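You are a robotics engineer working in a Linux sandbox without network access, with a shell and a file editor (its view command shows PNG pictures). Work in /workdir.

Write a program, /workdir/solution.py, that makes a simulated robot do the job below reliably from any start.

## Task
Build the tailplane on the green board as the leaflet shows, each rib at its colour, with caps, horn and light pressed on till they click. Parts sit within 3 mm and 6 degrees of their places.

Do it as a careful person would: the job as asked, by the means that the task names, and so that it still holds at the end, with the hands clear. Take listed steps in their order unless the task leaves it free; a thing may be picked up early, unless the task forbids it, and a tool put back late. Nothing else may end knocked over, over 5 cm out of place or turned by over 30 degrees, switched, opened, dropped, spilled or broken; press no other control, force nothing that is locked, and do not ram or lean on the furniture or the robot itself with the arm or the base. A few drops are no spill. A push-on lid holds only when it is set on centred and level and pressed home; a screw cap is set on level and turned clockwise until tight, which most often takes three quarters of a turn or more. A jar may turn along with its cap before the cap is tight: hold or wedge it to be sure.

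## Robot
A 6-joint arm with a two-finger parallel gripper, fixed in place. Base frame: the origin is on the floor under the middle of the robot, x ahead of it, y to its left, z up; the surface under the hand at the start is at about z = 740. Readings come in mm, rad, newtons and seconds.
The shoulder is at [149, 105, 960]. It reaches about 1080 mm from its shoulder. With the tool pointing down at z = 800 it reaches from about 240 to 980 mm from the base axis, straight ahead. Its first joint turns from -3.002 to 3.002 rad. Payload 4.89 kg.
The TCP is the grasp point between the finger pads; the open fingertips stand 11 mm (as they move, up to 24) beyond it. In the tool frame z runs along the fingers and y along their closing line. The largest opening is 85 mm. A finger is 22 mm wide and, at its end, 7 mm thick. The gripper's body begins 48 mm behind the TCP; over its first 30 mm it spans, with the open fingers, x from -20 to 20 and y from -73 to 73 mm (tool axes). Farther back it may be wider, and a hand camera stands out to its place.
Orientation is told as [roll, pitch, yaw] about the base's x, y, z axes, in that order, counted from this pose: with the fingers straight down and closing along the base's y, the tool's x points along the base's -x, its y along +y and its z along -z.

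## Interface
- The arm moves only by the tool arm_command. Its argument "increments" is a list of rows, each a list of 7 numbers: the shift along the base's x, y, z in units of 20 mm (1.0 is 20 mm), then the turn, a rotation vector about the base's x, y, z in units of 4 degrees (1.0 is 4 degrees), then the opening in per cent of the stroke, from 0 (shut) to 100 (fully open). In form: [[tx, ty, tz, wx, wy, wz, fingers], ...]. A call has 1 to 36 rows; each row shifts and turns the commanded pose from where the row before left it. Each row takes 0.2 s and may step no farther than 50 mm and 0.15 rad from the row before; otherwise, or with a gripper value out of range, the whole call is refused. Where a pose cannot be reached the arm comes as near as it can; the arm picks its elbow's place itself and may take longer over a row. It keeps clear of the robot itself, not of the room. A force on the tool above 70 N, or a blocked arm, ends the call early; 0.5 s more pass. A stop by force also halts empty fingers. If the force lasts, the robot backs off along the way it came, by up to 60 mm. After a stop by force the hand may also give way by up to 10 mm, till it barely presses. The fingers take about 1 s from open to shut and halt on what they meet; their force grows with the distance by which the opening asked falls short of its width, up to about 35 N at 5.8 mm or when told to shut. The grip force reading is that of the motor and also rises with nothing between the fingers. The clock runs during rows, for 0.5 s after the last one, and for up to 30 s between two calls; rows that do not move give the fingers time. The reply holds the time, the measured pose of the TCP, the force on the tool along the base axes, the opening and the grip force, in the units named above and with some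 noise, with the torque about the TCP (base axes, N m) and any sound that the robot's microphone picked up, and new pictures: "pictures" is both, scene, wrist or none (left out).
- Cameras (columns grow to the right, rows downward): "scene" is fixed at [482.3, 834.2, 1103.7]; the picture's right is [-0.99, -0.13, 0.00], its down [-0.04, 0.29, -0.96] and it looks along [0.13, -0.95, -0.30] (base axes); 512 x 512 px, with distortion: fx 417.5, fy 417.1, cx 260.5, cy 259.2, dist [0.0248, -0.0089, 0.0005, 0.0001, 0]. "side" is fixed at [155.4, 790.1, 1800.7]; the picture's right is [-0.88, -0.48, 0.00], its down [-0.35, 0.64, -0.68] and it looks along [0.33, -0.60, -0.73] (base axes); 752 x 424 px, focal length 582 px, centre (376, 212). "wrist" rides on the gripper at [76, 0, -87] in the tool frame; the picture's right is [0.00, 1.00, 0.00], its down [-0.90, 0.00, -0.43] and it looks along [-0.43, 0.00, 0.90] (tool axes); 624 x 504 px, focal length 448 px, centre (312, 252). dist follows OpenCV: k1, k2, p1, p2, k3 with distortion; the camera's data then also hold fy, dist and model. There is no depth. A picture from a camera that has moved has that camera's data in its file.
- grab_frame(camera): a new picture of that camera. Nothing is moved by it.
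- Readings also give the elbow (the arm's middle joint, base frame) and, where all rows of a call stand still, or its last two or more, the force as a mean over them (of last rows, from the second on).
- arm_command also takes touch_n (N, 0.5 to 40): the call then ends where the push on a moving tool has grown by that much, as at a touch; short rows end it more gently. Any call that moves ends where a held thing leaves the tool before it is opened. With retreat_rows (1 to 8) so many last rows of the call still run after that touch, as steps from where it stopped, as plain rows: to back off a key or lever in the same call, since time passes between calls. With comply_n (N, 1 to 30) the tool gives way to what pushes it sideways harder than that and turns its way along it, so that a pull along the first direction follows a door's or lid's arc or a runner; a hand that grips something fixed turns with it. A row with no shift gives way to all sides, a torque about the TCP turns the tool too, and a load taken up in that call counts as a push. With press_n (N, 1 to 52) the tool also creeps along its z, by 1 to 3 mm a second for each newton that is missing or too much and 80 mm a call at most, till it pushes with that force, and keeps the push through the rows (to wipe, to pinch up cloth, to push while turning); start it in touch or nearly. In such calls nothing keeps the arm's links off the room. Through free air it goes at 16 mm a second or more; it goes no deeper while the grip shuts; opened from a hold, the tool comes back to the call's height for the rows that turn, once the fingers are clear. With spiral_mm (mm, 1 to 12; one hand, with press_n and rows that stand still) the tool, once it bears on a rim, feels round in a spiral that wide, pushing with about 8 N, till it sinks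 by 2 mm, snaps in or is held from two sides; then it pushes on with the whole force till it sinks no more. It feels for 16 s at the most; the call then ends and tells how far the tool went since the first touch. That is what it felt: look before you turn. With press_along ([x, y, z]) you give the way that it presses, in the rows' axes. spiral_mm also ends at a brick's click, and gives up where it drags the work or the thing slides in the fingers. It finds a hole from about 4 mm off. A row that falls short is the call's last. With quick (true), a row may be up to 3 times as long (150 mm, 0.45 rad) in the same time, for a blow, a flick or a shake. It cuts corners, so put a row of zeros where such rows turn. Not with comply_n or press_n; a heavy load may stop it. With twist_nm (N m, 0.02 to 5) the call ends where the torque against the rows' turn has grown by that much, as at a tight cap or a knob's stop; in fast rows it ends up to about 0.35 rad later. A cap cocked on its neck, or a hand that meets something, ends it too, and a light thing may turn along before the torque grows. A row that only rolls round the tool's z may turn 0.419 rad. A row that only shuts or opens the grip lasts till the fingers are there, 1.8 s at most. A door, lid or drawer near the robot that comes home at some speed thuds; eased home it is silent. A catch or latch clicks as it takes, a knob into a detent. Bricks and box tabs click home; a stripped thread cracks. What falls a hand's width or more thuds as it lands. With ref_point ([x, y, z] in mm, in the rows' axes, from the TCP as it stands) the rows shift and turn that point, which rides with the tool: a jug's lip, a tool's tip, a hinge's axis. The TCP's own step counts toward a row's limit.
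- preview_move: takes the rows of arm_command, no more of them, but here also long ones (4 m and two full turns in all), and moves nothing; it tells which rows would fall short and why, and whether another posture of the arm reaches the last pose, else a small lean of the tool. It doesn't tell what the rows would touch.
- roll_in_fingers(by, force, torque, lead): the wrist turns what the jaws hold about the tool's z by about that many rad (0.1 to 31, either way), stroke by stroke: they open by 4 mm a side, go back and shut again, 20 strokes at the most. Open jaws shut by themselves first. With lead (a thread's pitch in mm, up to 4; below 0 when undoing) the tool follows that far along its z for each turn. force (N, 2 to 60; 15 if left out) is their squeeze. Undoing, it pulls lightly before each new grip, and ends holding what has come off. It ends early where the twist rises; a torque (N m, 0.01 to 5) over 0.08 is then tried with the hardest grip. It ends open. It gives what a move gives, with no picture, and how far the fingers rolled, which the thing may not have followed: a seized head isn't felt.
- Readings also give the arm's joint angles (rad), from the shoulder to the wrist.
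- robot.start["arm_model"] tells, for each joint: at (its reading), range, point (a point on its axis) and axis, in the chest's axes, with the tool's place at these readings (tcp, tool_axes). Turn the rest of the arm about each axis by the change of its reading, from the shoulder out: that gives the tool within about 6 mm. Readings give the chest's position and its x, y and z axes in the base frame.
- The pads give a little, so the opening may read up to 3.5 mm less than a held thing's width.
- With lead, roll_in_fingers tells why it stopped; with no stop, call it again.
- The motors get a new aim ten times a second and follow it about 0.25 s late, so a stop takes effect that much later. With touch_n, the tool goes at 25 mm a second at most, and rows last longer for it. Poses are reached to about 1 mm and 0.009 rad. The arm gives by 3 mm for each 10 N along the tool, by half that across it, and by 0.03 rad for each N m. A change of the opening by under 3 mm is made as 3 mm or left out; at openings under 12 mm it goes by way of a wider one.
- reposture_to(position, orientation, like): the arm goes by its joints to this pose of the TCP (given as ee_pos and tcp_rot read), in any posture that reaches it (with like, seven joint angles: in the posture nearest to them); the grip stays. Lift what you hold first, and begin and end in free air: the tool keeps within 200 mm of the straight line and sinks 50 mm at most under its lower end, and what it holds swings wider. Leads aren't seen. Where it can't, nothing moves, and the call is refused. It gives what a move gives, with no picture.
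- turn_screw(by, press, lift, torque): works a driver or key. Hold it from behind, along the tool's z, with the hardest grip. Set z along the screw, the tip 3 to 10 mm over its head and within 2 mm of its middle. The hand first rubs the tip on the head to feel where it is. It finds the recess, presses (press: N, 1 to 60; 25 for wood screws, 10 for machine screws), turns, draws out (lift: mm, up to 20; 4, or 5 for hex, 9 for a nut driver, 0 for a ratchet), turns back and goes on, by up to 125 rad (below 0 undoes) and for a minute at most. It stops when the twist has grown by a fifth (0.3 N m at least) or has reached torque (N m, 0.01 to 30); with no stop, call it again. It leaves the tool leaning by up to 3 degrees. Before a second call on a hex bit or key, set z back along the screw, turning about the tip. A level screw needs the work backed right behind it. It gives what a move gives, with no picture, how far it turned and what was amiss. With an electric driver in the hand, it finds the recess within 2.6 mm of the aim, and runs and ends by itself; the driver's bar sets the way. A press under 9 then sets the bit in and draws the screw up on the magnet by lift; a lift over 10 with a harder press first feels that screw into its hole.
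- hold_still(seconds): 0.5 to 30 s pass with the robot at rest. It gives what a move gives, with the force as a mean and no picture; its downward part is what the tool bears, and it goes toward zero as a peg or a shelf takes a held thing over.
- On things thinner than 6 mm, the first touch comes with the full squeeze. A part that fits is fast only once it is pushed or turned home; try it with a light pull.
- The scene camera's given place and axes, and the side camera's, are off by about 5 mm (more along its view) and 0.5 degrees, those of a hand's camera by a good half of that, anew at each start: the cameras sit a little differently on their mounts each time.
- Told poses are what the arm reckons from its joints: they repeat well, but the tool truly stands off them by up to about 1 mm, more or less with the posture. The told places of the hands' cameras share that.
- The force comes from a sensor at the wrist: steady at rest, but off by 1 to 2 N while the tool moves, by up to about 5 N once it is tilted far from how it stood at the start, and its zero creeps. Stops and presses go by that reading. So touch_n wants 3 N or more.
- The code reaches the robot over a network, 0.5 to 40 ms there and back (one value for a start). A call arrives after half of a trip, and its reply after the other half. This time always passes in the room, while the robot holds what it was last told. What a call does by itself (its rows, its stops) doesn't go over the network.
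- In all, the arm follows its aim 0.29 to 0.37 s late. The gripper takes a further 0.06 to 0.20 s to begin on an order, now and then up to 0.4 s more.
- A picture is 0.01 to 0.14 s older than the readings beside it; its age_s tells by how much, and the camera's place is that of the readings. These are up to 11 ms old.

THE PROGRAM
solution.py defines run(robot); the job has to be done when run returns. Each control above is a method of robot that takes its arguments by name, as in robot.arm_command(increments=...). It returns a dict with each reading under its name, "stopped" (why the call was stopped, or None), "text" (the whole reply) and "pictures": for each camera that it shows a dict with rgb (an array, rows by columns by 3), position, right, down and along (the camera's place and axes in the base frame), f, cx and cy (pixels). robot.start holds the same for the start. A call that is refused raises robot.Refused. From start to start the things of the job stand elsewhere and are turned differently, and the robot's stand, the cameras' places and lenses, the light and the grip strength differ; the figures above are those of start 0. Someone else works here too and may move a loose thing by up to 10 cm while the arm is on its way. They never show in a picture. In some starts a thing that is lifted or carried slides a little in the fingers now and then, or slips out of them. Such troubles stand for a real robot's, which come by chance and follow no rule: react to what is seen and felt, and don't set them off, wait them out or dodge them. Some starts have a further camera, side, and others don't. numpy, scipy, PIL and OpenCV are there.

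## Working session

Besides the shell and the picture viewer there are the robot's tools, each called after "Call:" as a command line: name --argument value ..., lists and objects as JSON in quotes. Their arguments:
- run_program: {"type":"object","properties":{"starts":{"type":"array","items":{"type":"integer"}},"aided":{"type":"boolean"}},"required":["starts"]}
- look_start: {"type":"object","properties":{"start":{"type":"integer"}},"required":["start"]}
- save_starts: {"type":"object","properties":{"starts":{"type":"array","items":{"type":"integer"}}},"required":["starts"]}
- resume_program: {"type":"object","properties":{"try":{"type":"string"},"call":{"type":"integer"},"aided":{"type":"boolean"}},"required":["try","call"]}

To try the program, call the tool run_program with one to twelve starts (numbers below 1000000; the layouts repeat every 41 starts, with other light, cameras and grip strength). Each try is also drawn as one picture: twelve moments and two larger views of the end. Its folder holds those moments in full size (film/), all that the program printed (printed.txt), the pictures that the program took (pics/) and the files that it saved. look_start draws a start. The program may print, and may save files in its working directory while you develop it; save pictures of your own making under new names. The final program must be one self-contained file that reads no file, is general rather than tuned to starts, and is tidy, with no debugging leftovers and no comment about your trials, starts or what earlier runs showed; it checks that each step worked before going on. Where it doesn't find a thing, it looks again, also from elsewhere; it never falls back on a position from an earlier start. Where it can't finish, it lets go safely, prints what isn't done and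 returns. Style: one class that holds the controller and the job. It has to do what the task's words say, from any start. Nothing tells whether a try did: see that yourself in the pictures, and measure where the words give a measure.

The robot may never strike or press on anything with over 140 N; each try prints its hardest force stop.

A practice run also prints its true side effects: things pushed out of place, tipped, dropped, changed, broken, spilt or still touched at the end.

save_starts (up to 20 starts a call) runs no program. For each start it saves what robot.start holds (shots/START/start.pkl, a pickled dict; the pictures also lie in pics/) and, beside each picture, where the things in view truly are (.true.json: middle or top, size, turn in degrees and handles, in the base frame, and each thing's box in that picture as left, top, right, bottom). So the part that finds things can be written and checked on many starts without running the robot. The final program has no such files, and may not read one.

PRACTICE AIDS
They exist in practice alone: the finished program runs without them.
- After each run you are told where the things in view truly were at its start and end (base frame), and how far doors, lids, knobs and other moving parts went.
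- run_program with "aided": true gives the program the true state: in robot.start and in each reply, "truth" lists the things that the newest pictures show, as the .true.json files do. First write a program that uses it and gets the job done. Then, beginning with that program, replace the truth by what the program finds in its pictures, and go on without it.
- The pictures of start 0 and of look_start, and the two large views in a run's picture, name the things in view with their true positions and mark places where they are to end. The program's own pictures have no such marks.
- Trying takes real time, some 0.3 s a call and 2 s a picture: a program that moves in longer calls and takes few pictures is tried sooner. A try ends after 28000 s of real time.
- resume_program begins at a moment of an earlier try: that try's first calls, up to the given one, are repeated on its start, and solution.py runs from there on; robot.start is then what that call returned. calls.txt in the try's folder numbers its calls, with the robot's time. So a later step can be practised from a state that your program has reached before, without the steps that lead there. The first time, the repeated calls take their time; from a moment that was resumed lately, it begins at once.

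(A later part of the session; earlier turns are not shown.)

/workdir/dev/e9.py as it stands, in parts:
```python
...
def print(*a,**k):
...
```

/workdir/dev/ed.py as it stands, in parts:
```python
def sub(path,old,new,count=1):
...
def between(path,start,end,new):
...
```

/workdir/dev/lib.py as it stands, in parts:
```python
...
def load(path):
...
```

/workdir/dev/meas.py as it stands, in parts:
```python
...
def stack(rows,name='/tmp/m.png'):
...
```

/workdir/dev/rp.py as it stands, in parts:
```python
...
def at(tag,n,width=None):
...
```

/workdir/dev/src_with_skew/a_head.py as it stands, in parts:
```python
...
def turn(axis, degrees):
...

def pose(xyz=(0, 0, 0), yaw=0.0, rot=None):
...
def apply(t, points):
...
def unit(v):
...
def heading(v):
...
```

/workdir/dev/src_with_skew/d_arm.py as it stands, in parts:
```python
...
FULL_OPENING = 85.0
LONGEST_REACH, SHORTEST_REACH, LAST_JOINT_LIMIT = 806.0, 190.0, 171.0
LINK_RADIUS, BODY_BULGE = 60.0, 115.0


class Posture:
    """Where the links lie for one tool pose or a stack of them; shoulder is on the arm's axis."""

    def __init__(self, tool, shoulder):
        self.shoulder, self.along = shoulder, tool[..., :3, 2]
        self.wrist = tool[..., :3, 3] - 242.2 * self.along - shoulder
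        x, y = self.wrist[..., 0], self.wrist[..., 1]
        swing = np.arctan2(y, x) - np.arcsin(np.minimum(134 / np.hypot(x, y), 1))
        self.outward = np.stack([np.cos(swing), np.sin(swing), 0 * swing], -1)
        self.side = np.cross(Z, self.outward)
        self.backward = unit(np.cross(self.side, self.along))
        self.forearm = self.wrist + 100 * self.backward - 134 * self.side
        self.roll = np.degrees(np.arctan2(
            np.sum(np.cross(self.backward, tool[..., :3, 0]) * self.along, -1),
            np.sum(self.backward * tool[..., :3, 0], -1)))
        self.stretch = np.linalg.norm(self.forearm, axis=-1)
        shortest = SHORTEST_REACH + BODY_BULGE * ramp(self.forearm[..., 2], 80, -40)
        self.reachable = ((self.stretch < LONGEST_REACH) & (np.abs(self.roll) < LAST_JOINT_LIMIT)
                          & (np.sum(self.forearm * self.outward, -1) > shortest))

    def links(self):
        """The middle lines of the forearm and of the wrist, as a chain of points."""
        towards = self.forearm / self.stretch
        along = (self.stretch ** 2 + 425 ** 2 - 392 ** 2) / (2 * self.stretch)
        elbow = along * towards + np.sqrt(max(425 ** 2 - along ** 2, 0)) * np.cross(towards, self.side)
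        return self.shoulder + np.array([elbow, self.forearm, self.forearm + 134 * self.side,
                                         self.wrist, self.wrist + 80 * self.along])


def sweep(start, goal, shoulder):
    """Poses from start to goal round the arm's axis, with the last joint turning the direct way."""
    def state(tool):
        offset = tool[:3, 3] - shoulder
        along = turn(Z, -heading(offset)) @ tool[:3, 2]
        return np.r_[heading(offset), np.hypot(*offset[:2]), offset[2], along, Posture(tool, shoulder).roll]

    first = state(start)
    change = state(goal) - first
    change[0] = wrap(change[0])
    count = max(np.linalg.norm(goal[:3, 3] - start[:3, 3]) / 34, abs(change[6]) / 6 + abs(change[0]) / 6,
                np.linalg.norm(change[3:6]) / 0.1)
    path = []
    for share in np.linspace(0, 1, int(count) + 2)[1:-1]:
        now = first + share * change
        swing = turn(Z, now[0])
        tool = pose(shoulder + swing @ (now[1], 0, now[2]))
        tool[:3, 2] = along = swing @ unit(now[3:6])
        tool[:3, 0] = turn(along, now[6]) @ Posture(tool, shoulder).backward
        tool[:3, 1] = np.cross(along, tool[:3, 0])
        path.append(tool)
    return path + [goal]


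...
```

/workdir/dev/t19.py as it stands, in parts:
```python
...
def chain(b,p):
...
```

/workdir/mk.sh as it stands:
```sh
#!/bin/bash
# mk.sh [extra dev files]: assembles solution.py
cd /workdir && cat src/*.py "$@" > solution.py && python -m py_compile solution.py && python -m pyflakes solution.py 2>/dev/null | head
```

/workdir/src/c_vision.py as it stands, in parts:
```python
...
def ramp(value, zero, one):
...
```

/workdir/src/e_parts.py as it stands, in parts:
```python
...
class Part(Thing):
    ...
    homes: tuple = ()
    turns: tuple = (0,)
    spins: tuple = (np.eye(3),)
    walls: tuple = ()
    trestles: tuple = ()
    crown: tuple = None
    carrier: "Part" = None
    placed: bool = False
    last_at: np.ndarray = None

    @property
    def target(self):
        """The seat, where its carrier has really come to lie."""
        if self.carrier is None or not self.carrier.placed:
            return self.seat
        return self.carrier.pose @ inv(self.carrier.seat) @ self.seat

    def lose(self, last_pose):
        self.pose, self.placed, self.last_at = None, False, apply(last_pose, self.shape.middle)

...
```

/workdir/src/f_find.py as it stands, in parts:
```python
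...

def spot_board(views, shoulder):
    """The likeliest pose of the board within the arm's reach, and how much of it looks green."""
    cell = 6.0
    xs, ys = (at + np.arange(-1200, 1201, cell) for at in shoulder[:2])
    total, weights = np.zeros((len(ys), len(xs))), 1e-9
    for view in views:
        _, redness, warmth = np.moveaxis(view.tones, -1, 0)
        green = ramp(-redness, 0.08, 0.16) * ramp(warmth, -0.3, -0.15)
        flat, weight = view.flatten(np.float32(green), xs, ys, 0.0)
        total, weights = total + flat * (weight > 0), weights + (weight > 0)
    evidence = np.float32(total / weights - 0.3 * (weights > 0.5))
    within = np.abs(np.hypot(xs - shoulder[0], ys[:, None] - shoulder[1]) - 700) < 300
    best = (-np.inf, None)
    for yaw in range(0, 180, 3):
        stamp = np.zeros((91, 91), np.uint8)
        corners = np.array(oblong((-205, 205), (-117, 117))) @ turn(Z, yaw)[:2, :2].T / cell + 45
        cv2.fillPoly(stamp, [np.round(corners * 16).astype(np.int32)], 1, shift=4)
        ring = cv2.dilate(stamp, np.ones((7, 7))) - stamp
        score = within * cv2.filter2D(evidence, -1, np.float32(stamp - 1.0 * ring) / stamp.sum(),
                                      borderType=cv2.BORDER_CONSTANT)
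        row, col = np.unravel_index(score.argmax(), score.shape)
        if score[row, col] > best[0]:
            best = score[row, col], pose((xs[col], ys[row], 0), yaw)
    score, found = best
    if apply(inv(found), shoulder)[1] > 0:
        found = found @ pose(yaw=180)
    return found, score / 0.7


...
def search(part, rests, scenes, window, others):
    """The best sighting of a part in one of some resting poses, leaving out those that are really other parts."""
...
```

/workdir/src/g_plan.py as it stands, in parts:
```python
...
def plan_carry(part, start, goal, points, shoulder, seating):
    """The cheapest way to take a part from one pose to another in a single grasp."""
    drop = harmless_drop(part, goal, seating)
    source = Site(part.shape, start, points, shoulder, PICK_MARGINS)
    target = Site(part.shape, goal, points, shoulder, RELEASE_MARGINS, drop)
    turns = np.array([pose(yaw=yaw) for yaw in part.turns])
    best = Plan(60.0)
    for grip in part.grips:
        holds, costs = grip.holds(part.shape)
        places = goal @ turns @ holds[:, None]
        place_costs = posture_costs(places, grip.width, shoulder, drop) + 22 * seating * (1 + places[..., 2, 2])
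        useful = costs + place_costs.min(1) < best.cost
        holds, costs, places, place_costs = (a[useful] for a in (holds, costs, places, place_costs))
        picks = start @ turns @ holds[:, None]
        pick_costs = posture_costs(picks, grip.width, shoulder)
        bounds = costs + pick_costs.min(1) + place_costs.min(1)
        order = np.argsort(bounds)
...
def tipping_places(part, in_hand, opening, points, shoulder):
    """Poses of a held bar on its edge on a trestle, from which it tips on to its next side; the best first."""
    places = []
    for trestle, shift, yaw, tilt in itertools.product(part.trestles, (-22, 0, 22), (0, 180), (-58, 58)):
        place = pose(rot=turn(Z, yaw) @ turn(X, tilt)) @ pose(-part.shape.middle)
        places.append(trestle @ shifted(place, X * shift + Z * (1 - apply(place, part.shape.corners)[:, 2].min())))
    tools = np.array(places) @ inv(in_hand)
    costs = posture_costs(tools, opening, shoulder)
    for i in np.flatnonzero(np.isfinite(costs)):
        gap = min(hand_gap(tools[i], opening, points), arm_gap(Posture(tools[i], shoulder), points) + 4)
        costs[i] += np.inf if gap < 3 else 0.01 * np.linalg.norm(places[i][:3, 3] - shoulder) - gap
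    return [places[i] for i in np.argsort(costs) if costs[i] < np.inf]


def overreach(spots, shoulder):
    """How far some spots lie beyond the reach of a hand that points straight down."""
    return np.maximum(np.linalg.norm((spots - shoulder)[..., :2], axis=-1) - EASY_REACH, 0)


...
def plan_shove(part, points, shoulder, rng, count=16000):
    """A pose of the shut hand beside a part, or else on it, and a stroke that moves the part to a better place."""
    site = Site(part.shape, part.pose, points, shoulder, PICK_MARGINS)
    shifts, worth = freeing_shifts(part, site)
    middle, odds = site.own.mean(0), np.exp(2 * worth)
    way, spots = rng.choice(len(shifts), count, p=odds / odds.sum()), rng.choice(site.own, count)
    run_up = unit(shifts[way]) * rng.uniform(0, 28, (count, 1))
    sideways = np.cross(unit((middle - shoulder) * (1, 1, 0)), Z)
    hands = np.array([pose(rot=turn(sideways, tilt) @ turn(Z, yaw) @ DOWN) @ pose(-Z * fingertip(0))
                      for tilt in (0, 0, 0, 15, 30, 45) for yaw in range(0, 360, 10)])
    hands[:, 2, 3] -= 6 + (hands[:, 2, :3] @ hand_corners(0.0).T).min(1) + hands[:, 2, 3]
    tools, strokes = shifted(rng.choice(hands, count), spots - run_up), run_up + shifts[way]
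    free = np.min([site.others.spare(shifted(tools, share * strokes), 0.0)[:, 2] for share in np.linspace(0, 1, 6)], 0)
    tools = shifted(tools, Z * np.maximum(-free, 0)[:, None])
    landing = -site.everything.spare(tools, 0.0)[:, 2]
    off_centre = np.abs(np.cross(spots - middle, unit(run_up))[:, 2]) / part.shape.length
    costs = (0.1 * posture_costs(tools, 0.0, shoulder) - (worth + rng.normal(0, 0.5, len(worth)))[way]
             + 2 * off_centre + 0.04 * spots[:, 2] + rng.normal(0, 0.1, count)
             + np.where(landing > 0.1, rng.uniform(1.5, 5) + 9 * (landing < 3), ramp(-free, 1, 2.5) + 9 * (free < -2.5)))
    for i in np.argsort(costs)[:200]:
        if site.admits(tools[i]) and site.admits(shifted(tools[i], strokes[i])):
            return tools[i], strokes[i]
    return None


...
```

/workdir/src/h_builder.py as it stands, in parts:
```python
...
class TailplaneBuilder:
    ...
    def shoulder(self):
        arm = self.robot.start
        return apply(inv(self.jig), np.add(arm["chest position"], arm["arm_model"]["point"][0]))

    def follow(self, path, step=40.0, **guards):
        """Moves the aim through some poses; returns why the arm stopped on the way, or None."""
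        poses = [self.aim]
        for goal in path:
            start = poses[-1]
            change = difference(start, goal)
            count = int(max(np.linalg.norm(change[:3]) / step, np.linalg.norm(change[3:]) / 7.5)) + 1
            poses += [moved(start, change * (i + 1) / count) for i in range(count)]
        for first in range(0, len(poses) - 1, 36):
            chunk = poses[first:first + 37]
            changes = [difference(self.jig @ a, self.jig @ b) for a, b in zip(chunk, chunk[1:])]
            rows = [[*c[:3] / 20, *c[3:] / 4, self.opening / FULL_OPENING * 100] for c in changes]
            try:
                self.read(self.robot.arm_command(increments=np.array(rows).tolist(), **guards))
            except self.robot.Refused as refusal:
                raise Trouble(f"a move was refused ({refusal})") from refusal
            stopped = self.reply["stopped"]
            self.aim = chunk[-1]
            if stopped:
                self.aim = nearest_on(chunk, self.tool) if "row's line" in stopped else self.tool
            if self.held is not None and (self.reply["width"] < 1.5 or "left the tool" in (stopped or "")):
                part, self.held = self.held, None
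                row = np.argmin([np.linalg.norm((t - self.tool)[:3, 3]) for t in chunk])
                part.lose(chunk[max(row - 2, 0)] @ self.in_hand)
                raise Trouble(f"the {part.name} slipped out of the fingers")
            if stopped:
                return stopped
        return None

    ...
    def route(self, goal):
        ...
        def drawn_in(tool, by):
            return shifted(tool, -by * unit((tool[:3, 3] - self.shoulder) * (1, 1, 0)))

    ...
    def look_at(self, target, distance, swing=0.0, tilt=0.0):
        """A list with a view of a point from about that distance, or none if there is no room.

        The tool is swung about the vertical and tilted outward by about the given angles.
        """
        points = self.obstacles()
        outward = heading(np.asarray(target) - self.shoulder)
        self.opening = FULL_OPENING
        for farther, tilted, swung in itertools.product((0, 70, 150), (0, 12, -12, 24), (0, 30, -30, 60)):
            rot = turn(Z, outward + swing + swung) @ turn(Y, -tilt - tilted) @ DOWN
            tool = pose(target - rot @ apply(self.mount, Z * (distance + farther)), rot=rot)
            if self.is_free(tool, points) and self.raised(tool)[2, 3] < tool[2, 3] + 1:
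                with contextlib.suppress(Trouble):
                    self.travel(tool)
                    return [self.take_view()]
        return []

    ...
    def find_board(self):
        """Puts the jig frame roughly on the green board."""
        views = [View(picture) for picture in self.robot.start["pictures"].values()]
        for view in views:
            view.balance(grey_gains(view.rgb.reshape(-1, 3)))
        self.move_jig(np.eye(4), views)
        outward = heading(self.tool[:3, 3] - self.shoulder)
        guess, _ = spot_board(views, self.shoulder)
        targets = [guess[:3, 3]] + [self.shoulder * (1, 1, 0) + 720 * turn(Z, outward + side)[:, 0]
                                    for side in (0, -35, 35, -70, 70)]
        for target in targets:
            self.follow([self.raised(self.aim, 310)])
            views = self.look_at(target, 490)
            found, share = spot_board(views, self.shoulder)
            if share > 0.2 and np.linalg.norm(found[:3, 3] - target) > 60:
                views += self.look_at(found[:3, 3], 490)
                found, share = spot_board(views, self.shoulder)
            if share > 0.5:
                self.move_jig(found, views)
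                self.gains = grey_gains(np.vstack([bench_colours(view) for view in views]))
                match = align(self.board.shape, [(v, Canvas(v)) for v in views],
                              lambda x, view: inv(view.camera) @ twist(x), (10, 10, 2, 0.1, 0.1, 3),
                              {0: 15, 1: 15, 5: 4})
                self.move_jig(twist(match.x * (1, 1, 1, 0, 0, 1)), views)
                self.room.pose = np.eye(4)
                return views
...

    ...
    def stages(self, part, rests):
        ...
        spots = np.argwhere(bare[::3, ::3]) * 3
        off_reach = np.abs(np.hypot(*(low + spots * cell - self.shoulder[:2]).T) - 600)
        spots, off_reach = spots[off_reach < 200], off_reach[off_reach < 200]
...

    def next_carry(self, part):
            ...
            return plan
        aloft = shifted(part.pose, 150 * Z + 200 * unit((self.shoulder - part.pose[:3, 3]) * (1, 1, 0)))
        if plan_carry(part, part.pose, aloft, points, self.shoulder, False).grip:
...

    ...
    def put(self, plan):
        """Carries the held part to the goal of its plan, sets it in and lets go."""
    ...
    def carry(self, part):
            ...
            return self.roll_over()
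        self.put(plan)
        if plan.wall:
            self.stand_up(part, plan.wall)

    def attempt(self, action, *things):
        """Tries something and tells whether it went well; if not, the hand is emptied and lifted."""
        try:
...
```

```bash
cd /workdir/dev; cat > /tmp/e.py <<'EOF'
from ed import *
between('d_arm.py','class Posture:','def sweep(','''def out_to(shoulder, spots):
    """The level vectors from the arm's axis to some spots."""
    return (spots - shoulder[:3, 3]) * (1, 1, 0)


class Posture:
    """Where the links lie for one tool pose or a stack of them.

    shoulder is a pose on the arm's upright axis that faces the way the robot does.  The robot's
    body stands behind it and limits the swing to the right, the more the steeper the upper arm is.
    """

    def __init__(self, tool, shoulder):
        self.origin, self.along = shoulder[:3, 3], tool[..., :3, 2]
        self.wrist = tool[..., :3, 3] - 242.2 * self.along - self.origin
        x, y = np.moveaxis(self.wrist @ shoulder[:3, :2], -1, 0)
        swing = np.arctan2(y, x) - np.arcsin(np.minimum(134 / np.hypot(x, y), 1))
        self.outward = np.stack([np.cos(swing), np.sin(swing)], -1) @ shoulder[:3, :2].T
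        self.side = np.cross(Z, self.outward)
        self.backward = unit(np.cross(self.side, self.along))
        self.forearm = self.wrist + 100 * self.backward - 134 * self.side
        self.roll = np.degrees(np.arctan2(
            np.sum(np.cross(self.backward, tool[..., :3, 0]) * self.along, -1),
            np.sum(self.backward * tool[..., :3, 0], -1)))
        ahead, above = np.sum(self.forearm * self.outward, -1), self.forearm[..., 2]
        stretch = np.hypot(ahead, above)
        bend = np.arccos(np.minimum((stretch ** 2 + UPPER_ARM ** 2 - FOREARM ** 2) / (2 * UPPER_ARM * stretch), 1))
        self.rise = np.arctan2(above, ahead) + bend
        self.reachable = ((stretch < LONGEST_REACH) & (np.abs(self.roll) < LAST_JOINT_LIMIT)
                          & (ahead > SHORTEST_REACH + BODY_BULGE * ramp(above, 80, -40))
                          & (np.degrees(swing) > SWING_LIMIT - np.maximum(58 - np.degrees(self.rise), 0)))

    def links(self):
        """The middle lines of the forearm and of the wrist, as a chain of points."""
        elbow = UPPER_ARM * (np.cos(self.rise) * self.outward + np.sin(self.rise) * Z)
        return self.origin + np.array([elbow, self.forearm, self.forearm + 134 * self.side,
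                                       self.wrist, self.wrist + 80 * self.along])


''')
sub('d_arm.py','''LONGEST_REACH, SHORTEST_REACH, LAST_JOINT_LIMIT = 806.0, 190.0, 171.0
LINK_RADIUS, BODY_BULGE = 60.0, 115.0
''','''UPPER_ARM, FOREARM, LINK_RADIUS = 425.0, 392.0, 60.0
LONGEST_REACH, SHORTEST_REACH, BODY_BULGE = 806.0, 190.0, 115.0
SWING_LIMIT, LAST_JOINT_LIMIT = -105.0, 171.0
''')
sub('d_arm.py','offset = tool[:3, 3] - shoulder\n','offset = tool[:3, 3] - shoulder[:3, 3]\n')
sub('d_arm.py','pose(shoulder + swing @','pose(shoulder[:3, 3] + swing @')
sub('f_find.py','def spot_board(views, shoulder):','def spot_board(views, axis):')
sub('f_find.py',"""    \"\"\"The likeliest pose of the board within the arm's reach, and""","""    \"\"\"The likeliest pose of the board within reach of the arm's axis, and""")
sub('f_find.py','for at in shoulder[:2])','for at in axis[:2])')
sub('f_find.py','xs - shoulder[0], ys[:, None] - shoulder[1]','xs - axis[0], ys[:, None] - axis[1]')
sub('f_find.py','apply(inv(found), shoulder)','apply(inv(found), axis)')
sub('g_plan.py','np.linalg.norm(places[i][:3, 3] - shoulder)','np.linalg.norm(out_to(shoulder, places[i][:3, 3]))')
sub('g_plan.py','np.linalg.norm((spots - shoulder)[..., :2], axis=-1)','np.linalg.norm(out_to(shoulder, spots), axis=-1)')
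sub('g_plan.py','unit((middle - shoulder) * (1, 1, 0))','unit(out_to(shoulder, middle))')
sub('h_builder.py','''        return apply(inv(self.jig), np.add(arm["chest position"], arm["arm_model"]["point"][0]))''','''        return inv(self.jig) @ pose(np.add(arm["chest position"], arm["arm_model"]["point"][0]))''')
sub('h_builder.py','unit((tool[:3, 3] - self.shoulder) * (1, 1, 0))','unit(out_to(self.shoulder, tool[:3, 3]))')
sub('h_builder.py','heading(np.asarray(target) - self.shoulder)','heading(out_to(self.shoulder, target))')
sub('h_builder.py','''        outward = heading(self.tool[:3, 3] - self.shoulder)
        guess, _ = spot_board(views, self.shoulder)
        targets = [guess[:3, 3]] + [self.shoulder * (1, 1, 0) + 720 * turn(Z, outward + side)[:, 0]
                                    for side in (0, -35, 35, -70, 70)]
''','''        axis, outward = self.shoulder[:3, 3] * (1, 1, 0), unit(out_to(self.shoulder, self.tool[:3, 3]))
        guess, _ = spot_board(views, axis)
        targets = [guess[:3, 3]] + [axis + 720 * turn(Z, side) @ outward for side in (0, -35, 35, -70, 70)]
''')
sub('h_builder.py','spot_board(views, self.shoulder)','spot_board(views, axis)',2)
sub('h_builder.py','self.shoulder[:2]).T)','self.shoulder[:2, 3]).T)')
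sub('h_builder.py','150 * Z + 200 * unit((self.shoulder - part.pose[:3, 3]) * (1, 1, 0))','150 * Z - 200 * unit(out_to(self.shoulder, part.pose[:3, 3]))')
sub('h_builder.py','''            stopped = self.reply["stopped"]
''','''            stopped = self.reply["stopped"] or ("out of reach" if "out of reach" in self.reply["text"] else None)
''')
# holds that have failed
sub('e_parts.py','''    last_at: np.ndarray = None

''','''    last_at: np.ndarray = None
    failed_holds: tuple = ()

''')
sub('e_parts.py','''    def lose(self, last_pose):''','''    def holds(self, grip):
        """The tool poses and costs of a grip, dearer where they are like a hold that has failed."""
        holds, costs = grip.holds(self.shape)
        for failed, yaw in itertools.product(self.failed_holds, self.turns):
            apart = np.abs(holds - pose(yaw=yaw) @ failed)
            costs = costs + 6 * np.all(apart < (0.25, 0.25, 0.25, 15), axis=(1, 2))
        return holds, costs

    def lose(self, last_pose):''')
sub('g_plan.py','grip.holds(part.shape)','part.holds(grip)',3)
sub('h_builder.py','''        self.put(plan)
        if plan.wall:''','''        try:
            self.put(plan)
        finally:
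            if self.held is not None:
                part.failed_holds += (plan.hold,)
        if plan.wall:''')
EOF
PYTHONPATH=.:$PYTHONPATH python /tmp/e.py; cat > /tmp/a.py <<'EOF'
from t19 import *
D=pickle.load(open('/workdir/runs/030_start24/prev.pkl','rb')); sh=pose((60,0,960.)); d=[]
for sign,z,r,P,t in D:
    k=int(re.search(r'row (\d+): ([^;]*)',t)[1]); R=Posture(np.array(P),sh).reachable
    if sign<0: d.append(k-np.argmin(R[2:])-2)
print(d)
b=at('029_start24',374); p=b.P['horn']; print(chain(b,p))
b=at('029_start24',388); p=b.P['horn']; print(chain(b,p))
b=at('029_start24',30)
for p in b.parts:
    if p.step>3 and p.name!='horn': print(p.name,chain(b,p))
    p.pose,p.placed=p.seat,True
EOF
PYTHONPATH=.:$PYTHONPATH python /tmp/a.py; python lay.py 2>/dev/null | cut -c1-150 | head -5
```

```text
[np.int64(9), np.int64(1), np.int64(1), np.int64(1), np.int64(2), np.int64(1), np.int64(2), np.int64(6), np.int64(1), np.int64(1), np.int64(3), np.int64(2), np.int64(2), np.int64(2), np.int64(1), np.int64(8), np.int64(1), np.int64(0), np.int64(3), np.int64(3), np.int64(2), np.int64(1), np.int64(2), np.int64(1)]
[5 ax0 w24/38 tip[0, -4, 4] lean 2>2 -> up[0, 1, 0] at[238, -202]]
        [22 ax0 w24/38 tip[0, 4, -1] lean 62>40 -> up[0, 0, 1] at[226, -214]]
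        [1 ax1 w6/20 tip[0, 0, 10] lean 0>1 -> SEAT] 12s
[21 ax0 w24/38 tip[0, 2, -1] lean 52>50 -> up[0, 0, 1] at[-2, -202]]
        [1 ax1 w6/20 tip[0, 0, 10] lean 0>1 -> SEAT] 6s
root block [9 ax1 w20/34 tip[20, 0, 24] lean 0>0 -> SEAT] 1s
tip block [12 ax1 w51/65 tip[4, -15, 22] lean 0>0 -> SEAT] 1s
root bracket [2 ax0 w32/46 tip[-5, 0, 10] lean 0>0 -> SEAT] 1s
tip bracket [6 ax0 w32/41 tip[-5, 6, 10] lean 0>0 -> SEAT] 1s
elevator [1 ax1 w48/62 tip[0, -1, 3] lean 0>0 -> SEAT] 1s
root cap [2 ax1 w16/30 tip[0, 0, 4] lean 0>0 -> SEAT] 1s
tip cap [2 ax1 w16/30 tip[0, 0, 4] lean 0>0 -> SEAT] 1s
front stringer [5 ax1 w10/24 tip[-95, 0, 4] lean 0>0 -> SEAT] 1s
rear stringer [6 ax1 w10/24 tip[95, 0, 4] lean 0>0 -> SEAT] 0s
leading edge rod [13 ax1 w12/26 tip[0, 0, 3] lean 0>0 -> SEAT] 1s
light [1 ax1 w18/32 tip[0, 0, 3] lean 0>0 -> SEAT] 1s
```

```bash
cd /workdir; ./mk.sh dev/dbg.py; cat > dev/od.sh <<'EOF'
#!/bin/bash
# od.sh tag: the odd lines of each try
for d in /workdir/runs/$1*; do echo "## $(basename $d)"; grep -E "^   !!|shove|stand_up|aside|gauge sup 0.[0-2]|of reach|Error|end #|misfit .* (inf|[5-9]\.[0-9]|[1-9][0-9]\.[0-9]) \[" $d/log.txt | grep -v -E " (put|follow|confirm|next_carry): the .* (slipped|is not|sits|has not|does not)|next_carry:" | sed 's/  */ /g' | cut -c1-110; done
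EOF
chmod +x dev/od.sh
```

```text
(no output)
```

Call:
run_program --starts '[26,19,41,42,43,44]'

```text
start 26: the program ran to its end; ended at 852 s after 405 calls; force stops 0; side effects: none; picture: runs/031_start26/film.png
truly, at the start (base frame, mm): main spar middle [545.0, -150.0, 758.0], turned -90.0 degrees; hinge spar middle [589.0, -150.0, 758.0], turned -90.0 degrees; red rib middle [626.0, 204.0, 761.0], turned -90.0 degrees; yellow rib middle [624.0, 93.0, 761.0], turned -90.0 degrees; green rib middle [621.0, 278.0, 761.0], turned -90.0 degrees; blue rib middle [619.0, 167.0, 761.0], turned -90.0 degrees; black rib middle [616.0, 241.0, 761.0], turned -90.0 degrees; white rib middle [614.0, 130.0, 761.0], turned -90.0 degrees; root block middle [930.0, 198.0, 757.0], turned -98.0 degrees; tip block middle [812.0, 260.0, 760.0], turned -90.0 degrees; hinge bracket middle [892.0, -11.0, 754.0], turned -178.0 degrees; hinge bracket middle [945.0, 84.0, 754.0], turned -79.0 degrees; elevator middle [679.0, -575.0, 746.0], turned 178.0 degrees; stringer middle [760.0, -379.0, 745.0], turned -171.0 degrees; stringer middle [762.0, -433.0, 745.0], turned -2.0 degrees; leading edge rod middle [808.0, -522.0, 746.0], turned 0.0 degrees
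truly, at the end (base frame, mm): main spar middle [790.0, -150.0, 766.0], turned -90.0 degrees; hinge spar middle [720.0, -150.0, 766.0], turned -90.0 degrees; red rib middle [782.0, -23.0, 775.0], turned -90.0 degrees; yellow rib middle [779.0, -74.0, 775.0], turned -90.0 degrees; green rib middle [777.0, -125.0, 775.0], turned -90.0 degrees; blue rib middle [774.0, -175.0, 775.0], turned -90.0 degrees; black rib middle [772.0, -227.0, 775.0], turned -90.0 degrees; white rib middle [769.0, -278.0, 775.0], turned -90.0 degrees; root block middle [782.0, 1.0, 775.0], turned -90.0 degrees; tip block middle [768.0, -317.0, 778.0], turned -90.0 degrees; hinge bracket middle [693.0, -48.0, 776.0], turned -90.0 degrees; hinge bracket middle [694.0, -252.0, 776.0], turned -90.0 degrees; elevator middle [667.0, -150.0, 774.0], turned -90.0 degrees; stringer middle [791.0, -150.0, 787.0], turned 90.0 degrees; stringer middle [720.0, -150.0, 788.0], turned -90.0 degrees; leading edge rod middle [840.0, -149.0, 772.0], turned -96.0 degrees
The tailplane is built.

start 19: the program ran to its end; ended at 942 s after 452 calls; force stops 0; side effects: none; picture: runs/031_start19/film.png
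truly, at the start (base frame, mm): main spar middle [545.0, -100.0, 758.0], turned -90.0 degrees; hinge spar middle [589.0, -100.0, 758.0], turned -90.0 degrees; red rib middle [626.0, 254.0, 761.0], turned -90.0 degrees; yellow rib middle [624.0, 143.0, 761.0], turned -90.0 degrees; green rib middle [621.0, 328.0, 761.0], turned -90.0 degrees; blue rib middle [619.0, 217.0, 761.0], turned -90.0 degrees; black rib middle [616.0, 291.0, 761.0], turned -90.0 degrees; white rib middle [614.0, 180.0, 761.0], turned -90.0 degrees; root block middle [797.0, 167.0, 757.0], turned -60.0 degrees; tip block middle [813.0, 318.0, 760.0], turned -92.0 degrees; hinge bracket middle [915.0, 94.0, 754.0], turned 4.0 degrees; hinge bracket middle [894.0, -148.0, 754.0], turned 8.0 degrees; elevator middle [701.0, -606.0, 746.0], turned -132.0 degrees; stringer middle [862.0, -348.0, 745.0], turned 4.0 degrees; stringer middle [760.0, -396.0, 745.0], turned -3.0 degrees; leading edge rod middle [740.0, -431.0, 750.0], turned 0.0 degrees
truly, at the end (base frame, mm): main spar middle [790.0, -100.0, 766.0], turned -90.0 degrees; hinge spar middle [720.0, -100.0, 766.0], turned -90.0 degrees; red rib middle [782.0, 27.0, 775.0], turned -90.0 degrees; yellow rib middle [779.0, -24.0, 775.0], turned -90.0 degrees; green rib middle [777.0, -75.0, 775.0], turned -90.0 degrees; blue rib middle [774.0, -126.0, 775.0], turned -90.0 degrees; black rib middle [772.0, -177.0, 775.0], turned -90.0 degrees; white rib middle [769.0, -228.0, 775.0], turned -90.0 degrees; root block middle [782.0, 51.0, 775.0], turned -90.0 degrees; tip block middle [768.0, -267.0, 778.0], turned -90.0 degrees; hinge bracket middle [693.0, -203.0, 776.0], turned -90.0 degrees; hinge bracket middle [693.0, 2.0, 776.0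], turned -90.0 degrees; elevator middle [666.0, -101.0, 774.0], turned -90.0 degrees; stringer middle [791.0, -101.0, 787.0], turned -90.0 degrees; stringer middle [720.0, -100.0, 788.0], turned -90.0 degrees; leading edge rod middle [840.0, -101.0, 772.0], turned -96.0 degrees
Trouble: the hinge spar slipped out of the fingers.
The tailplane is built.

start 41: the program ran to its end; ended at 915 s after 451 calls; force stops 0; side effects: none; picture: runs/031_start41/film.png
truly, at the start (base frame, mm): main spar middle [495.0, -100.0, 758.0], turned -90.0 degrees; hinge spar middle [539.0, -100.0, 758.0], turned -90.0 degrees; red rib middle [576.0, 254.0, 761.0], turned -90.0 degrees; yellow rib middle [574.0, 143.0, 761.0], turned -90.0 degrees; green rib middle [571.0, 328.0, 761.0], turned -90.0 degrees; blue rib middle [569.0, 217.0, 761.0], turned -90.0 degrees; black rib middle [566.0, 291.0, 761.0], turned -90.0 degrees; white rib middle [564.0, 180.0, 761.0], turned -90.0 degrees; root block middle [845.0, 229.0, 757.0], turned 80.0 degrees; tip block middle [789.0, 313.0, 760.0], turned -81.0 degrees; hinge bracket middle [703.0, 205.0, 754.0], turned -73.0 degrees; hinge bracket middle [820.0, 139.0, 754.0], turned -97.0 degrees; elevator middle [667.0, -510.0, 746.0], turned 1.0 degrees; stringer middle [707.0, -336.0, 745.0], turned 10.0 degrees; stringer middle [702.0, -396.0, 745.0], turned -2.0 degrees; leading edge rod middle [690.0, -431.0, 750.0], turned 0.0 degrees
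truly, at the end (base frame, mm): main spar middle [740.0, -100.0, 766.0], turned -90.0 degrees; hinge spar middle [670.0, -100.0, 766.0], turned -90.0 degrees; red rib middle [731.0, 28.0, 775.0], turned -90.0 degrees; yellow rib middle [729.0, -24.0, 775.0], turned -90.0 degrees; green rib middle [727.0, -74.0, 775.0], turned -90.0 degrees; blue rib middle [724.0, -126.0, 775.0], turned -90.0 degrees; black rib middle [722.0, -177.0, 775.0], turned -90.0 degrees; white rib middle [720.0, -228.0, 775.0], turned -90.0 degrees; root block middle [732.0, 51.0, 775.0], turned -90.0 degrees; tip block middle [718.0, -267.0, 778.0], turned -90.0 degrees; hinge bracket middle [644.0, -203.0, 776.0], turned -90.0 degrees; hinge bracket middle [643.0, 1.0, 776.0], turned -90.0 degrees; elevator middle [616.0, -101.0, 774.0], turned -90.0 degrees; stringer middle [741.0, -99.0, 787.0], turned -90.0 degrees; stringer middle [670.0, -100.0, 788.0], turned -90.0 degrees; leading edge rod middle [790.0, -101.0, 772.0], turned -96.0 degrees
The tailplane is built.

start 42: the program ran to its end; ended at 3137 s after 1245 calls; force stops 0; side effects: none; picture: runs/031_start42/film.png
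truly, at the start (base frame, mm): main spar middle [421.0, -279.0, 758.0], turned -135.0 degrees; hinge spar middle [452.0, -311.0, 758.0], turned -135.0 degrees; red rib middle [728.0, -87.0, 761.0], turned -135.0 degrees; yellow rib middle [648.0, -164.0, 761.0], turned -135.0 degrees; green rib middle [777.0, -31.0, 761.0], turned -135.0 degrees; blue rib middle [697.0, -108.0, 761.0], turned -135.0 degrees; black rib middle [747.0, -54.0, 761.0], turned -135.0 degrees; white rib middle [667.0, -130.0, 761.0], turned -135.0 degrees; root block middle [848.0, -242.0, 757.0], turned -136.0 degrees; tip block middle [923.0, -231.0, 760.0], turned -136.0 degrees; hinge bracket middle [797.0, -292.0, 754.0], turned 136.0 degrees; hinge bracket middle [856.0, -337.0, 754.0], turned -167.0 degrees; elevator middle [315.0, -833.0, 746.0], turned 156.0 degrees; stringer middle [382.0, -598.0, 745.0], turned -48.0 degrees; stringer middle [364.0, -652.0, 745.0], turned -41.0 degrees; leading edge rod middle [322.0, -684.0, 746.0], turned -47.0 degrees
truly, at the end (base frame, mm): main spar middle [594.0, -453.0, 766.0], turned -135.0 degrees; hinge spar middle [544.0, -404.0, 766.0], turned -135.0 degrees; red rib middle [678.0, -357.0, 775.0], turned -135.0 degrees; yellow rib middle [640.0, -391.0, 775.0], turned -135.0 degrees; green rib middle [602.0, -426.0, 775.0], turned -135.0 degrees; blue rib middle [565.0, -460.0, 775.0], turned -135.0 degrees; black rib middle [527.0, -494.0, 775.0], turned -135.0 degrees; white rib middle [489.0, -528.0, 775.0], turned -135.0 degrees; root block middle [695.0, -341.0, 775.0], turned -135.0 degrees; tip block middle [460.0, -556.0, 778.0], turned -135.0 degrees; hinge bracket middle [597.0, -312.0, 776.0], turned -135.0 degrees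; hinge bracket middle [454.0, -456.0, 776.0], turned -135.0 degrees; elevator middle [506.0, -366.0, 774.0], turned -135.0 degrees; stringer middle [544.0, -404.0, 788.0], turned -135.0 degrees; stringer middle [594.0, -453.0, 787.0], turned -135.0 degrees; leading edge rod middle [630.0, -488.0, 772.0], turned 39.0 degrees
Trouble: the main spar slipped out of the fingers.
Trouble: the main spar slipped out of the fingers.
Trouble: the red rib slipped out of the fingers.
Trouble: the fingers missed the root bracket.
Trouble: the horn is not where it was.
Trouble: the horn is not where it was.
Trouble: the horn is not where it was.
Trouble: the horn is not where it was.
Trouble: the horn is not where it was.
Trouble: the horn is not where it was.
Trouble: the horn is not where it was.
Trouble: the horn is not where it was.
Trouble: the horn is not where it was.
Trouble: the horn is not where it was.
Trouble: the horn is not where it was.
Trouble: the horn slipped out of the fingers.
Trouble: the horn is not where it was.
Trouble: the horn is not where it was.
Trouble: the horn is not where it was.
Trouble: the horn is not where it was.
Trouble: the horn is not where it was.
Trouble: the horn is not where it was.
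Stopped: step 10 of the leaflet could not be finished.
Not in place: horn.

start 43: the program ran to its end; ended at 946 s after 454 calls; force stops 0; side effects: none; picture: runs/031_start43/film.png
truly, at the start (base frame, mm): main spar middle [545.0, -100.0, 758.0], turned -90.0 degrees; hinge spar middle [589.0, -100.0, 758.0], turned -90.0 degrees; red rib middle [626.0, 254.0, 761.0], turned -90.0 degrees; yellow rib middle [624.0, 143.0, 761.0], turned -90.0 degrees; green rib middle [621.0, 328.0, 761.0], turned -90.0 degrees; blue rib middle [619.0, 217.0, 761.0], turned -90.0 degrees; black rib middle [616.0, 291.0, 761.0], turned -90.0 degrees; white rib middle [614.0, 180.0, 761.0], turned -90.0 degrees; root block middle [874.0, 210.0, 757.0], turned -76.0 degrees; tip block middle [863.0, 317.0, 760.0], turned -84.0 degrees; hinge bracket middle [753.0, 203.0, 754.0], turned 177.0 degrees; hinge bracket middle [823.0, 125.0, 754.0], turned -100.0 degrees; elevator middle [784.0, -520.0, 746.0], turned 1.0 degrees; stringer middle [753.0, -352.0, 745.0], turned -168.0 degrees; stringer middle [773.0, -619.0, 745.0], turned -167.0 degrees; leading edge rod middle [746.0, -432.0, 750.0], turned 0.0 degrees
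truly, at the end (base frame, mm): main spar middle [790.0, -100.0, 766.0], turned -90.0 degrees; hinge spar middle [720.0, -100.0, 766.0], turned -90.0 degrees; red rib middle [781.0, 27.0, 775.0], turned -90.0 degrees; yellow rib middle [779.0, -24.0, 775.0], turned -90.0 degrees; green rib middle [776.0, -74.0, 775.0], turned -90.0 degrees; blue rib middle [774.0, -126.0, 775.0], turned -90.0 degrees; black rib middle [771.0, -177.0, 775.0], turned -90.0 degrees; white rib middle [769.0, -228.0, 775.0], turned -90.0 degrees; root block middle [783.0, 51.0, 775.0], turned -90.0 degrees; tip block middle [768.0, -267.0, 778.0], turned -90.0 degrees; hinge bracket middle [693.0, 2.0, 776.0], turned -90.0 degrees; hinge bracket middle [693.0, -203.0, 776.0], turned -90.0 degrees; elevator middle [667.0, -100.0, 774.0], turned -90.0 degrees; stringer middle [720.0, -100.0, 788.0], turned 90.0 degrees; stringer middle [790.0, -101.0, 787.0], turned 90.0 degrees; leading edge rod middle [840.0, -101.0, 772.0], turned -95.0 degrees
Trouble: the fingers missed the tip block.
Trouble: the tip bracket slipped out of the fingers.
The tailplane is built.

start 44: the program ran to its end; ended at 981 s after 461 calls; force stops 0; side effects: none; picture: runs/031_start44/film.png
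truly, at the start (base frame, mm): main spar middle [645.0, -50.0, 758.0], turned -90.0 degrees; hinge spar middle [689.0, -50.0, 758.0], turned -90.0 degrees; red rib middle [726.0, 304.0, 761.0], turned -90.0 degrees; yellow rib middle [724.0, 193.0, 761.0], turned -90.0 degrees; green rib middle [721.0, 378.0, 761.0], turned -90.0 degrees; blue rib middle [719.0, 267.0, 761.0], turned -90.0 degrees; black rib middle [716.0, 341.0, 761.0], turned -90.0 degrees; white rib middle [714.0, 230.0, 761.0], turned -90.0 degrees; root block middle [912.0, 274.0, 757.0], turned -91.0 degrees; tip block middle [1021.0, 338.0, 760.0], turned 92.0 degrees; hinge bracket middle [1018.0, 5.0, 754.0], turned 149.0 degrees; hinge bracket middle [871.0, 204.0, 754.0], turned 13.0 degrees; elevator middle [942.0, -497.0, 746.0], turned -17.0 degrees; stringer middle [793.0, -277.0, 745.0], turned -6.0 degrees; stringer middle [849.0, -340.0, 745.0], turned -3.0 degrees; leading edge rod middle [840.0, -381.0, 750.0], turned 0.0 degrees
truly, at the end (base frame, mm): main spar middle [890.0, -50.0, 766.0], turned -90.0 degrees; hinge spar middle [820.0, -50.0, 766.0], turned -90.0 degrees; red rib middle [882.0, 77.0, 775.0], turned -90.0 degrees; yellow rib middle [879.0, 26.0, 775.0], turned -90.0 degrees; green rib middle [877.0, -25.0, 775.0], turned -90.0 degrees; blue rib middle [874.0, -76.0, 775.0], turned -90.0 degrees; black rib middle [872.0, -127.0, 775.0], turned -90.0 degrees; white rib middle [869.0, -178.0, 775.0], turned -90.0 degrees; root block middle [883.0, 101.0, 775.0], turned -90.0 degrees; tip block middle [868.0, -217.0, 778.0], turned -90.0 degrees; hinge bracket middle [794.0, 52.0, 776.0], turned -90.0 degrees; hinge bracket middle [794.0, -153.0, 776.0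], turned -90.0 degrees; elevator middle [768.0, -51.0, 774.0], turned -90.0 degrees; stringer middle [891.0, -51.0, 787.0], turned -90.0 degrees; stringer middle [821.0, -51.0, 788.0], turned -90.0 degrees; leading edge rod middle [940.0, -50.0, 772.0], turned -96.0 degrees
Trouble: the fingers missed the tip bracket.
The tailplane is built.
```

```bash
cd /workdir; awk '/== horn/,0' runs/031_start42/log.txt | cut -c1-170 | head -64
```

```text
== horn (after #515, t=1172)
   plan cost 4.6 w 24 open 38 tip [ 0.  -4.   3.7] lean 2 2  goal [ 250.  -200.3   -2.6    0.   140.1  113. ] 9.8s
   #517 confirm sup 0.67 col 1.00 [ 0.5 -0.2 -0.   0.  -0.  -0.3]
   #522 took w 24.0
   #524 gauge sup 0.54 col 1.00 [-0.1 -0.   1.1  0.  -1.2  0.3] +- [0.7 0.1 0.9 0.6 0.5 0.3] w 24.0 0.3s
      #527 {'touch_n': 9} tcp [ 250.3 -195.2   16.8] F [ 0.3 -0.8  1.5] T [11.  9.  2.] w 24.0  
   lower drop 0 short -0.7 off [ 0.3  0.9 -0.7  0.1  0.1 -0.1]
== horn (after #529, t=1206)
   plan cost 22.0 w 24 open 38 tip [ 0.   4.  -0.8] lean 62 40  goal [ 226.  -214.    -2.6    0.     0.    90. ] 2.8s
   #531 confirm sup 0.77 col 1.00 [ 0.5  0.3  0.   0.  -0.  -0.7]
   #536 took w 24.0
   #538 gauge sup 0.61 col 1.00 [-1.3 -0.4  1.5  0.4  0.3 -0.3] +- [0.4 0.1 0.6 0.7 1.5 0.7] w 24.0 0.3s
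      #541 {'touch_n': 9} tcp [ 204.6 -213.3   17.7] F [-1.7 -1.3 -1. ] T [ 18. -25.  14.] w 24.0  
   lower drop 2 short 0.6 off [ 0.   0.3  2.5 -0.2  0.  -0. ]
== horn (after #543, t=1236)
   plan cost 0.6 w 6 open 20 tip [ 0.   0.  10.5] lean 0 3  goal [-51.3 -87.1  27.4  -2.    1.9  89.8] 0.2s
   !! #545 confirm: the horn is not where it was 
      support 0.01 colour 0.00
   !! #545 take: the horn is not where it was 
   find_again horn [ 226. -214.    8.]
   #554 locate horn              0.79 [ 269. -213.   -5.] up [-0.0, 0.98, -0.21] yaw 89 6s
   #563 locate horn              0.75 [ 269. -214.   -5.] up [-0.0, 0.98, -0.21] yaw 89 0s
== horn (after #563, t=1297)
   plan cost 24.8 w 24 open 38 tip [0.  2.  2.2] lean 42 60  goal [ 226.  -214.    -2.6    0.     0.    90. ] 3.9s
   #565 confirm sup 0.80 col 0.78 [-0.1  0.1 -0.  -0.  -0.   0.3]
   #570 took w 24.0
   #572 gauge sup 0.66 col 1.00 [-0.2  0.2  0.9 -0.  -1.   0.2] +- [0.5 0.2 0.8 0.5 0.5 0.4] w 24.0 0.3s
      #575 {'touch_n': 9} tcp [ 202.  -214.2   15.7] F [-2.8 -1.7 -1. ] T [ 16. -29.  22.] w 24.0  
   lower drop 4 short 0.3 off [-0.1 -0.5  4.2 -0.2  0.3 -0.2]
== horn (after #577, t=1328)
   plan cost 0.6 w 6 open 20 tip [ 0.   0.  10.5] lean 0 3  goal [-51.3 -87.1  27.4  -2.    1.9  89.8] 0.2s
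   !! #579 confirm: the horn is not where it was 
      support 0.10 colour 0.13
   !! #579 take: the horn is not where it was 
   find_again horn [ 226. -214.    8.]
   #588 locate horn              0.76 [ 258. -212.   -5.] up [-0.0, 0.98, -0.21] yaw 93 5s
   #597 locate horn              0.74 [ 258. -212.   -5.] up [-0.0, 0.98, -0.21] yaw 94 0s
== horn (after #597, t=1389)
   plan cost 24.8 w 24 open 38 tip [0.  2.  2.2] lean 42 60  goal [ 226.  -214.    -2.6    0.     0.    90. ] 4.2s
   #599 confirm sup 0.76 col 1.00 [-0.7  0.   0.   0.   0.   0. ]
   #604 took w 24.0
   #606 gauge sup 0.67 col 1.00 [ 0.   0.3  1.  -0.1 -0.7  0.3] +- [0.6 0.2 0.9 0.6 0.6 0.5] w 24.0 0.3s
      #609 {'touch_n': 9} tcp [ 202.  -213.9   15.8] F [-3.5 -2.1 -1.6] T [ 20. -41.  27.] w 24.0  
   lower drop 4 short 0.3 off [-0.5 -0.2  4.4 -0.  -0.1 -0.2]
== horn (after #611, t=1419)
   plan cost 0.6 w 6 open 20 tip [ 0.   0.  10.5] lean 0 3  goal [-51.3 -87.1  27.4  -2.    1.9  89.8] 0.2s
   !! #613 confirm: the horn is not where it was 
      support 0.02 colour 0.03
   !! #613 take: the horn is not where it was 
   find_again horn [ 226. -214.    8.]
   #622 locate horn              0.75 [ 260. -217.   -5.] up [-0.0, 0.98, -0.21] yaw 81 4s
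   #631 locate horn              0.72 [ 260. -217.   -5.] up [-0.0, 0.98, -0.21] yaw 81 0s
== horn (after #631, t=1479)
   plan cost 24.7 w 24 open 38 tip [0.  2.  2.2] lean 42 60  goal [ 226.  -214.    -2.6    0.     0.    90. ] 4.1s
   #633 confirm sup 0.67 col 1.00 [-0.4 -0.1  0.   0.   0.   0.2]
   #639 took w 24.0
   #641 gauge sup 0.60 col 1.00 [-0.6  0.   1.2 -0.1 -2.5 -0.1] +- [0.6 0.2 1.1 0.6 0.6 0.5] w 24.0 0.3s
      #644 {'touch_n': 9} tcp [ 202.1 -214.7   16.3] F [-3.5 -1.6 -1.2] T [ 16. -35.  20.] w 24.0  
   lower drop 4 short 0.4 off [-0.  -0.6  4.4  0.2 -0.2  0.2]
== horn (after #646, t=1510)
   plan cost 0.6 w 6 open 20 tip [ 0.   0.  10.5] lean 0 3  goal [-51.3 -87.1  27.4  -2.    1.9  89.8] 0.2s
   !! #648 confirm: the horn is not where it was 
      support 0.01 colour 0.00
   !! #648 take: the horn is not where it was 
```

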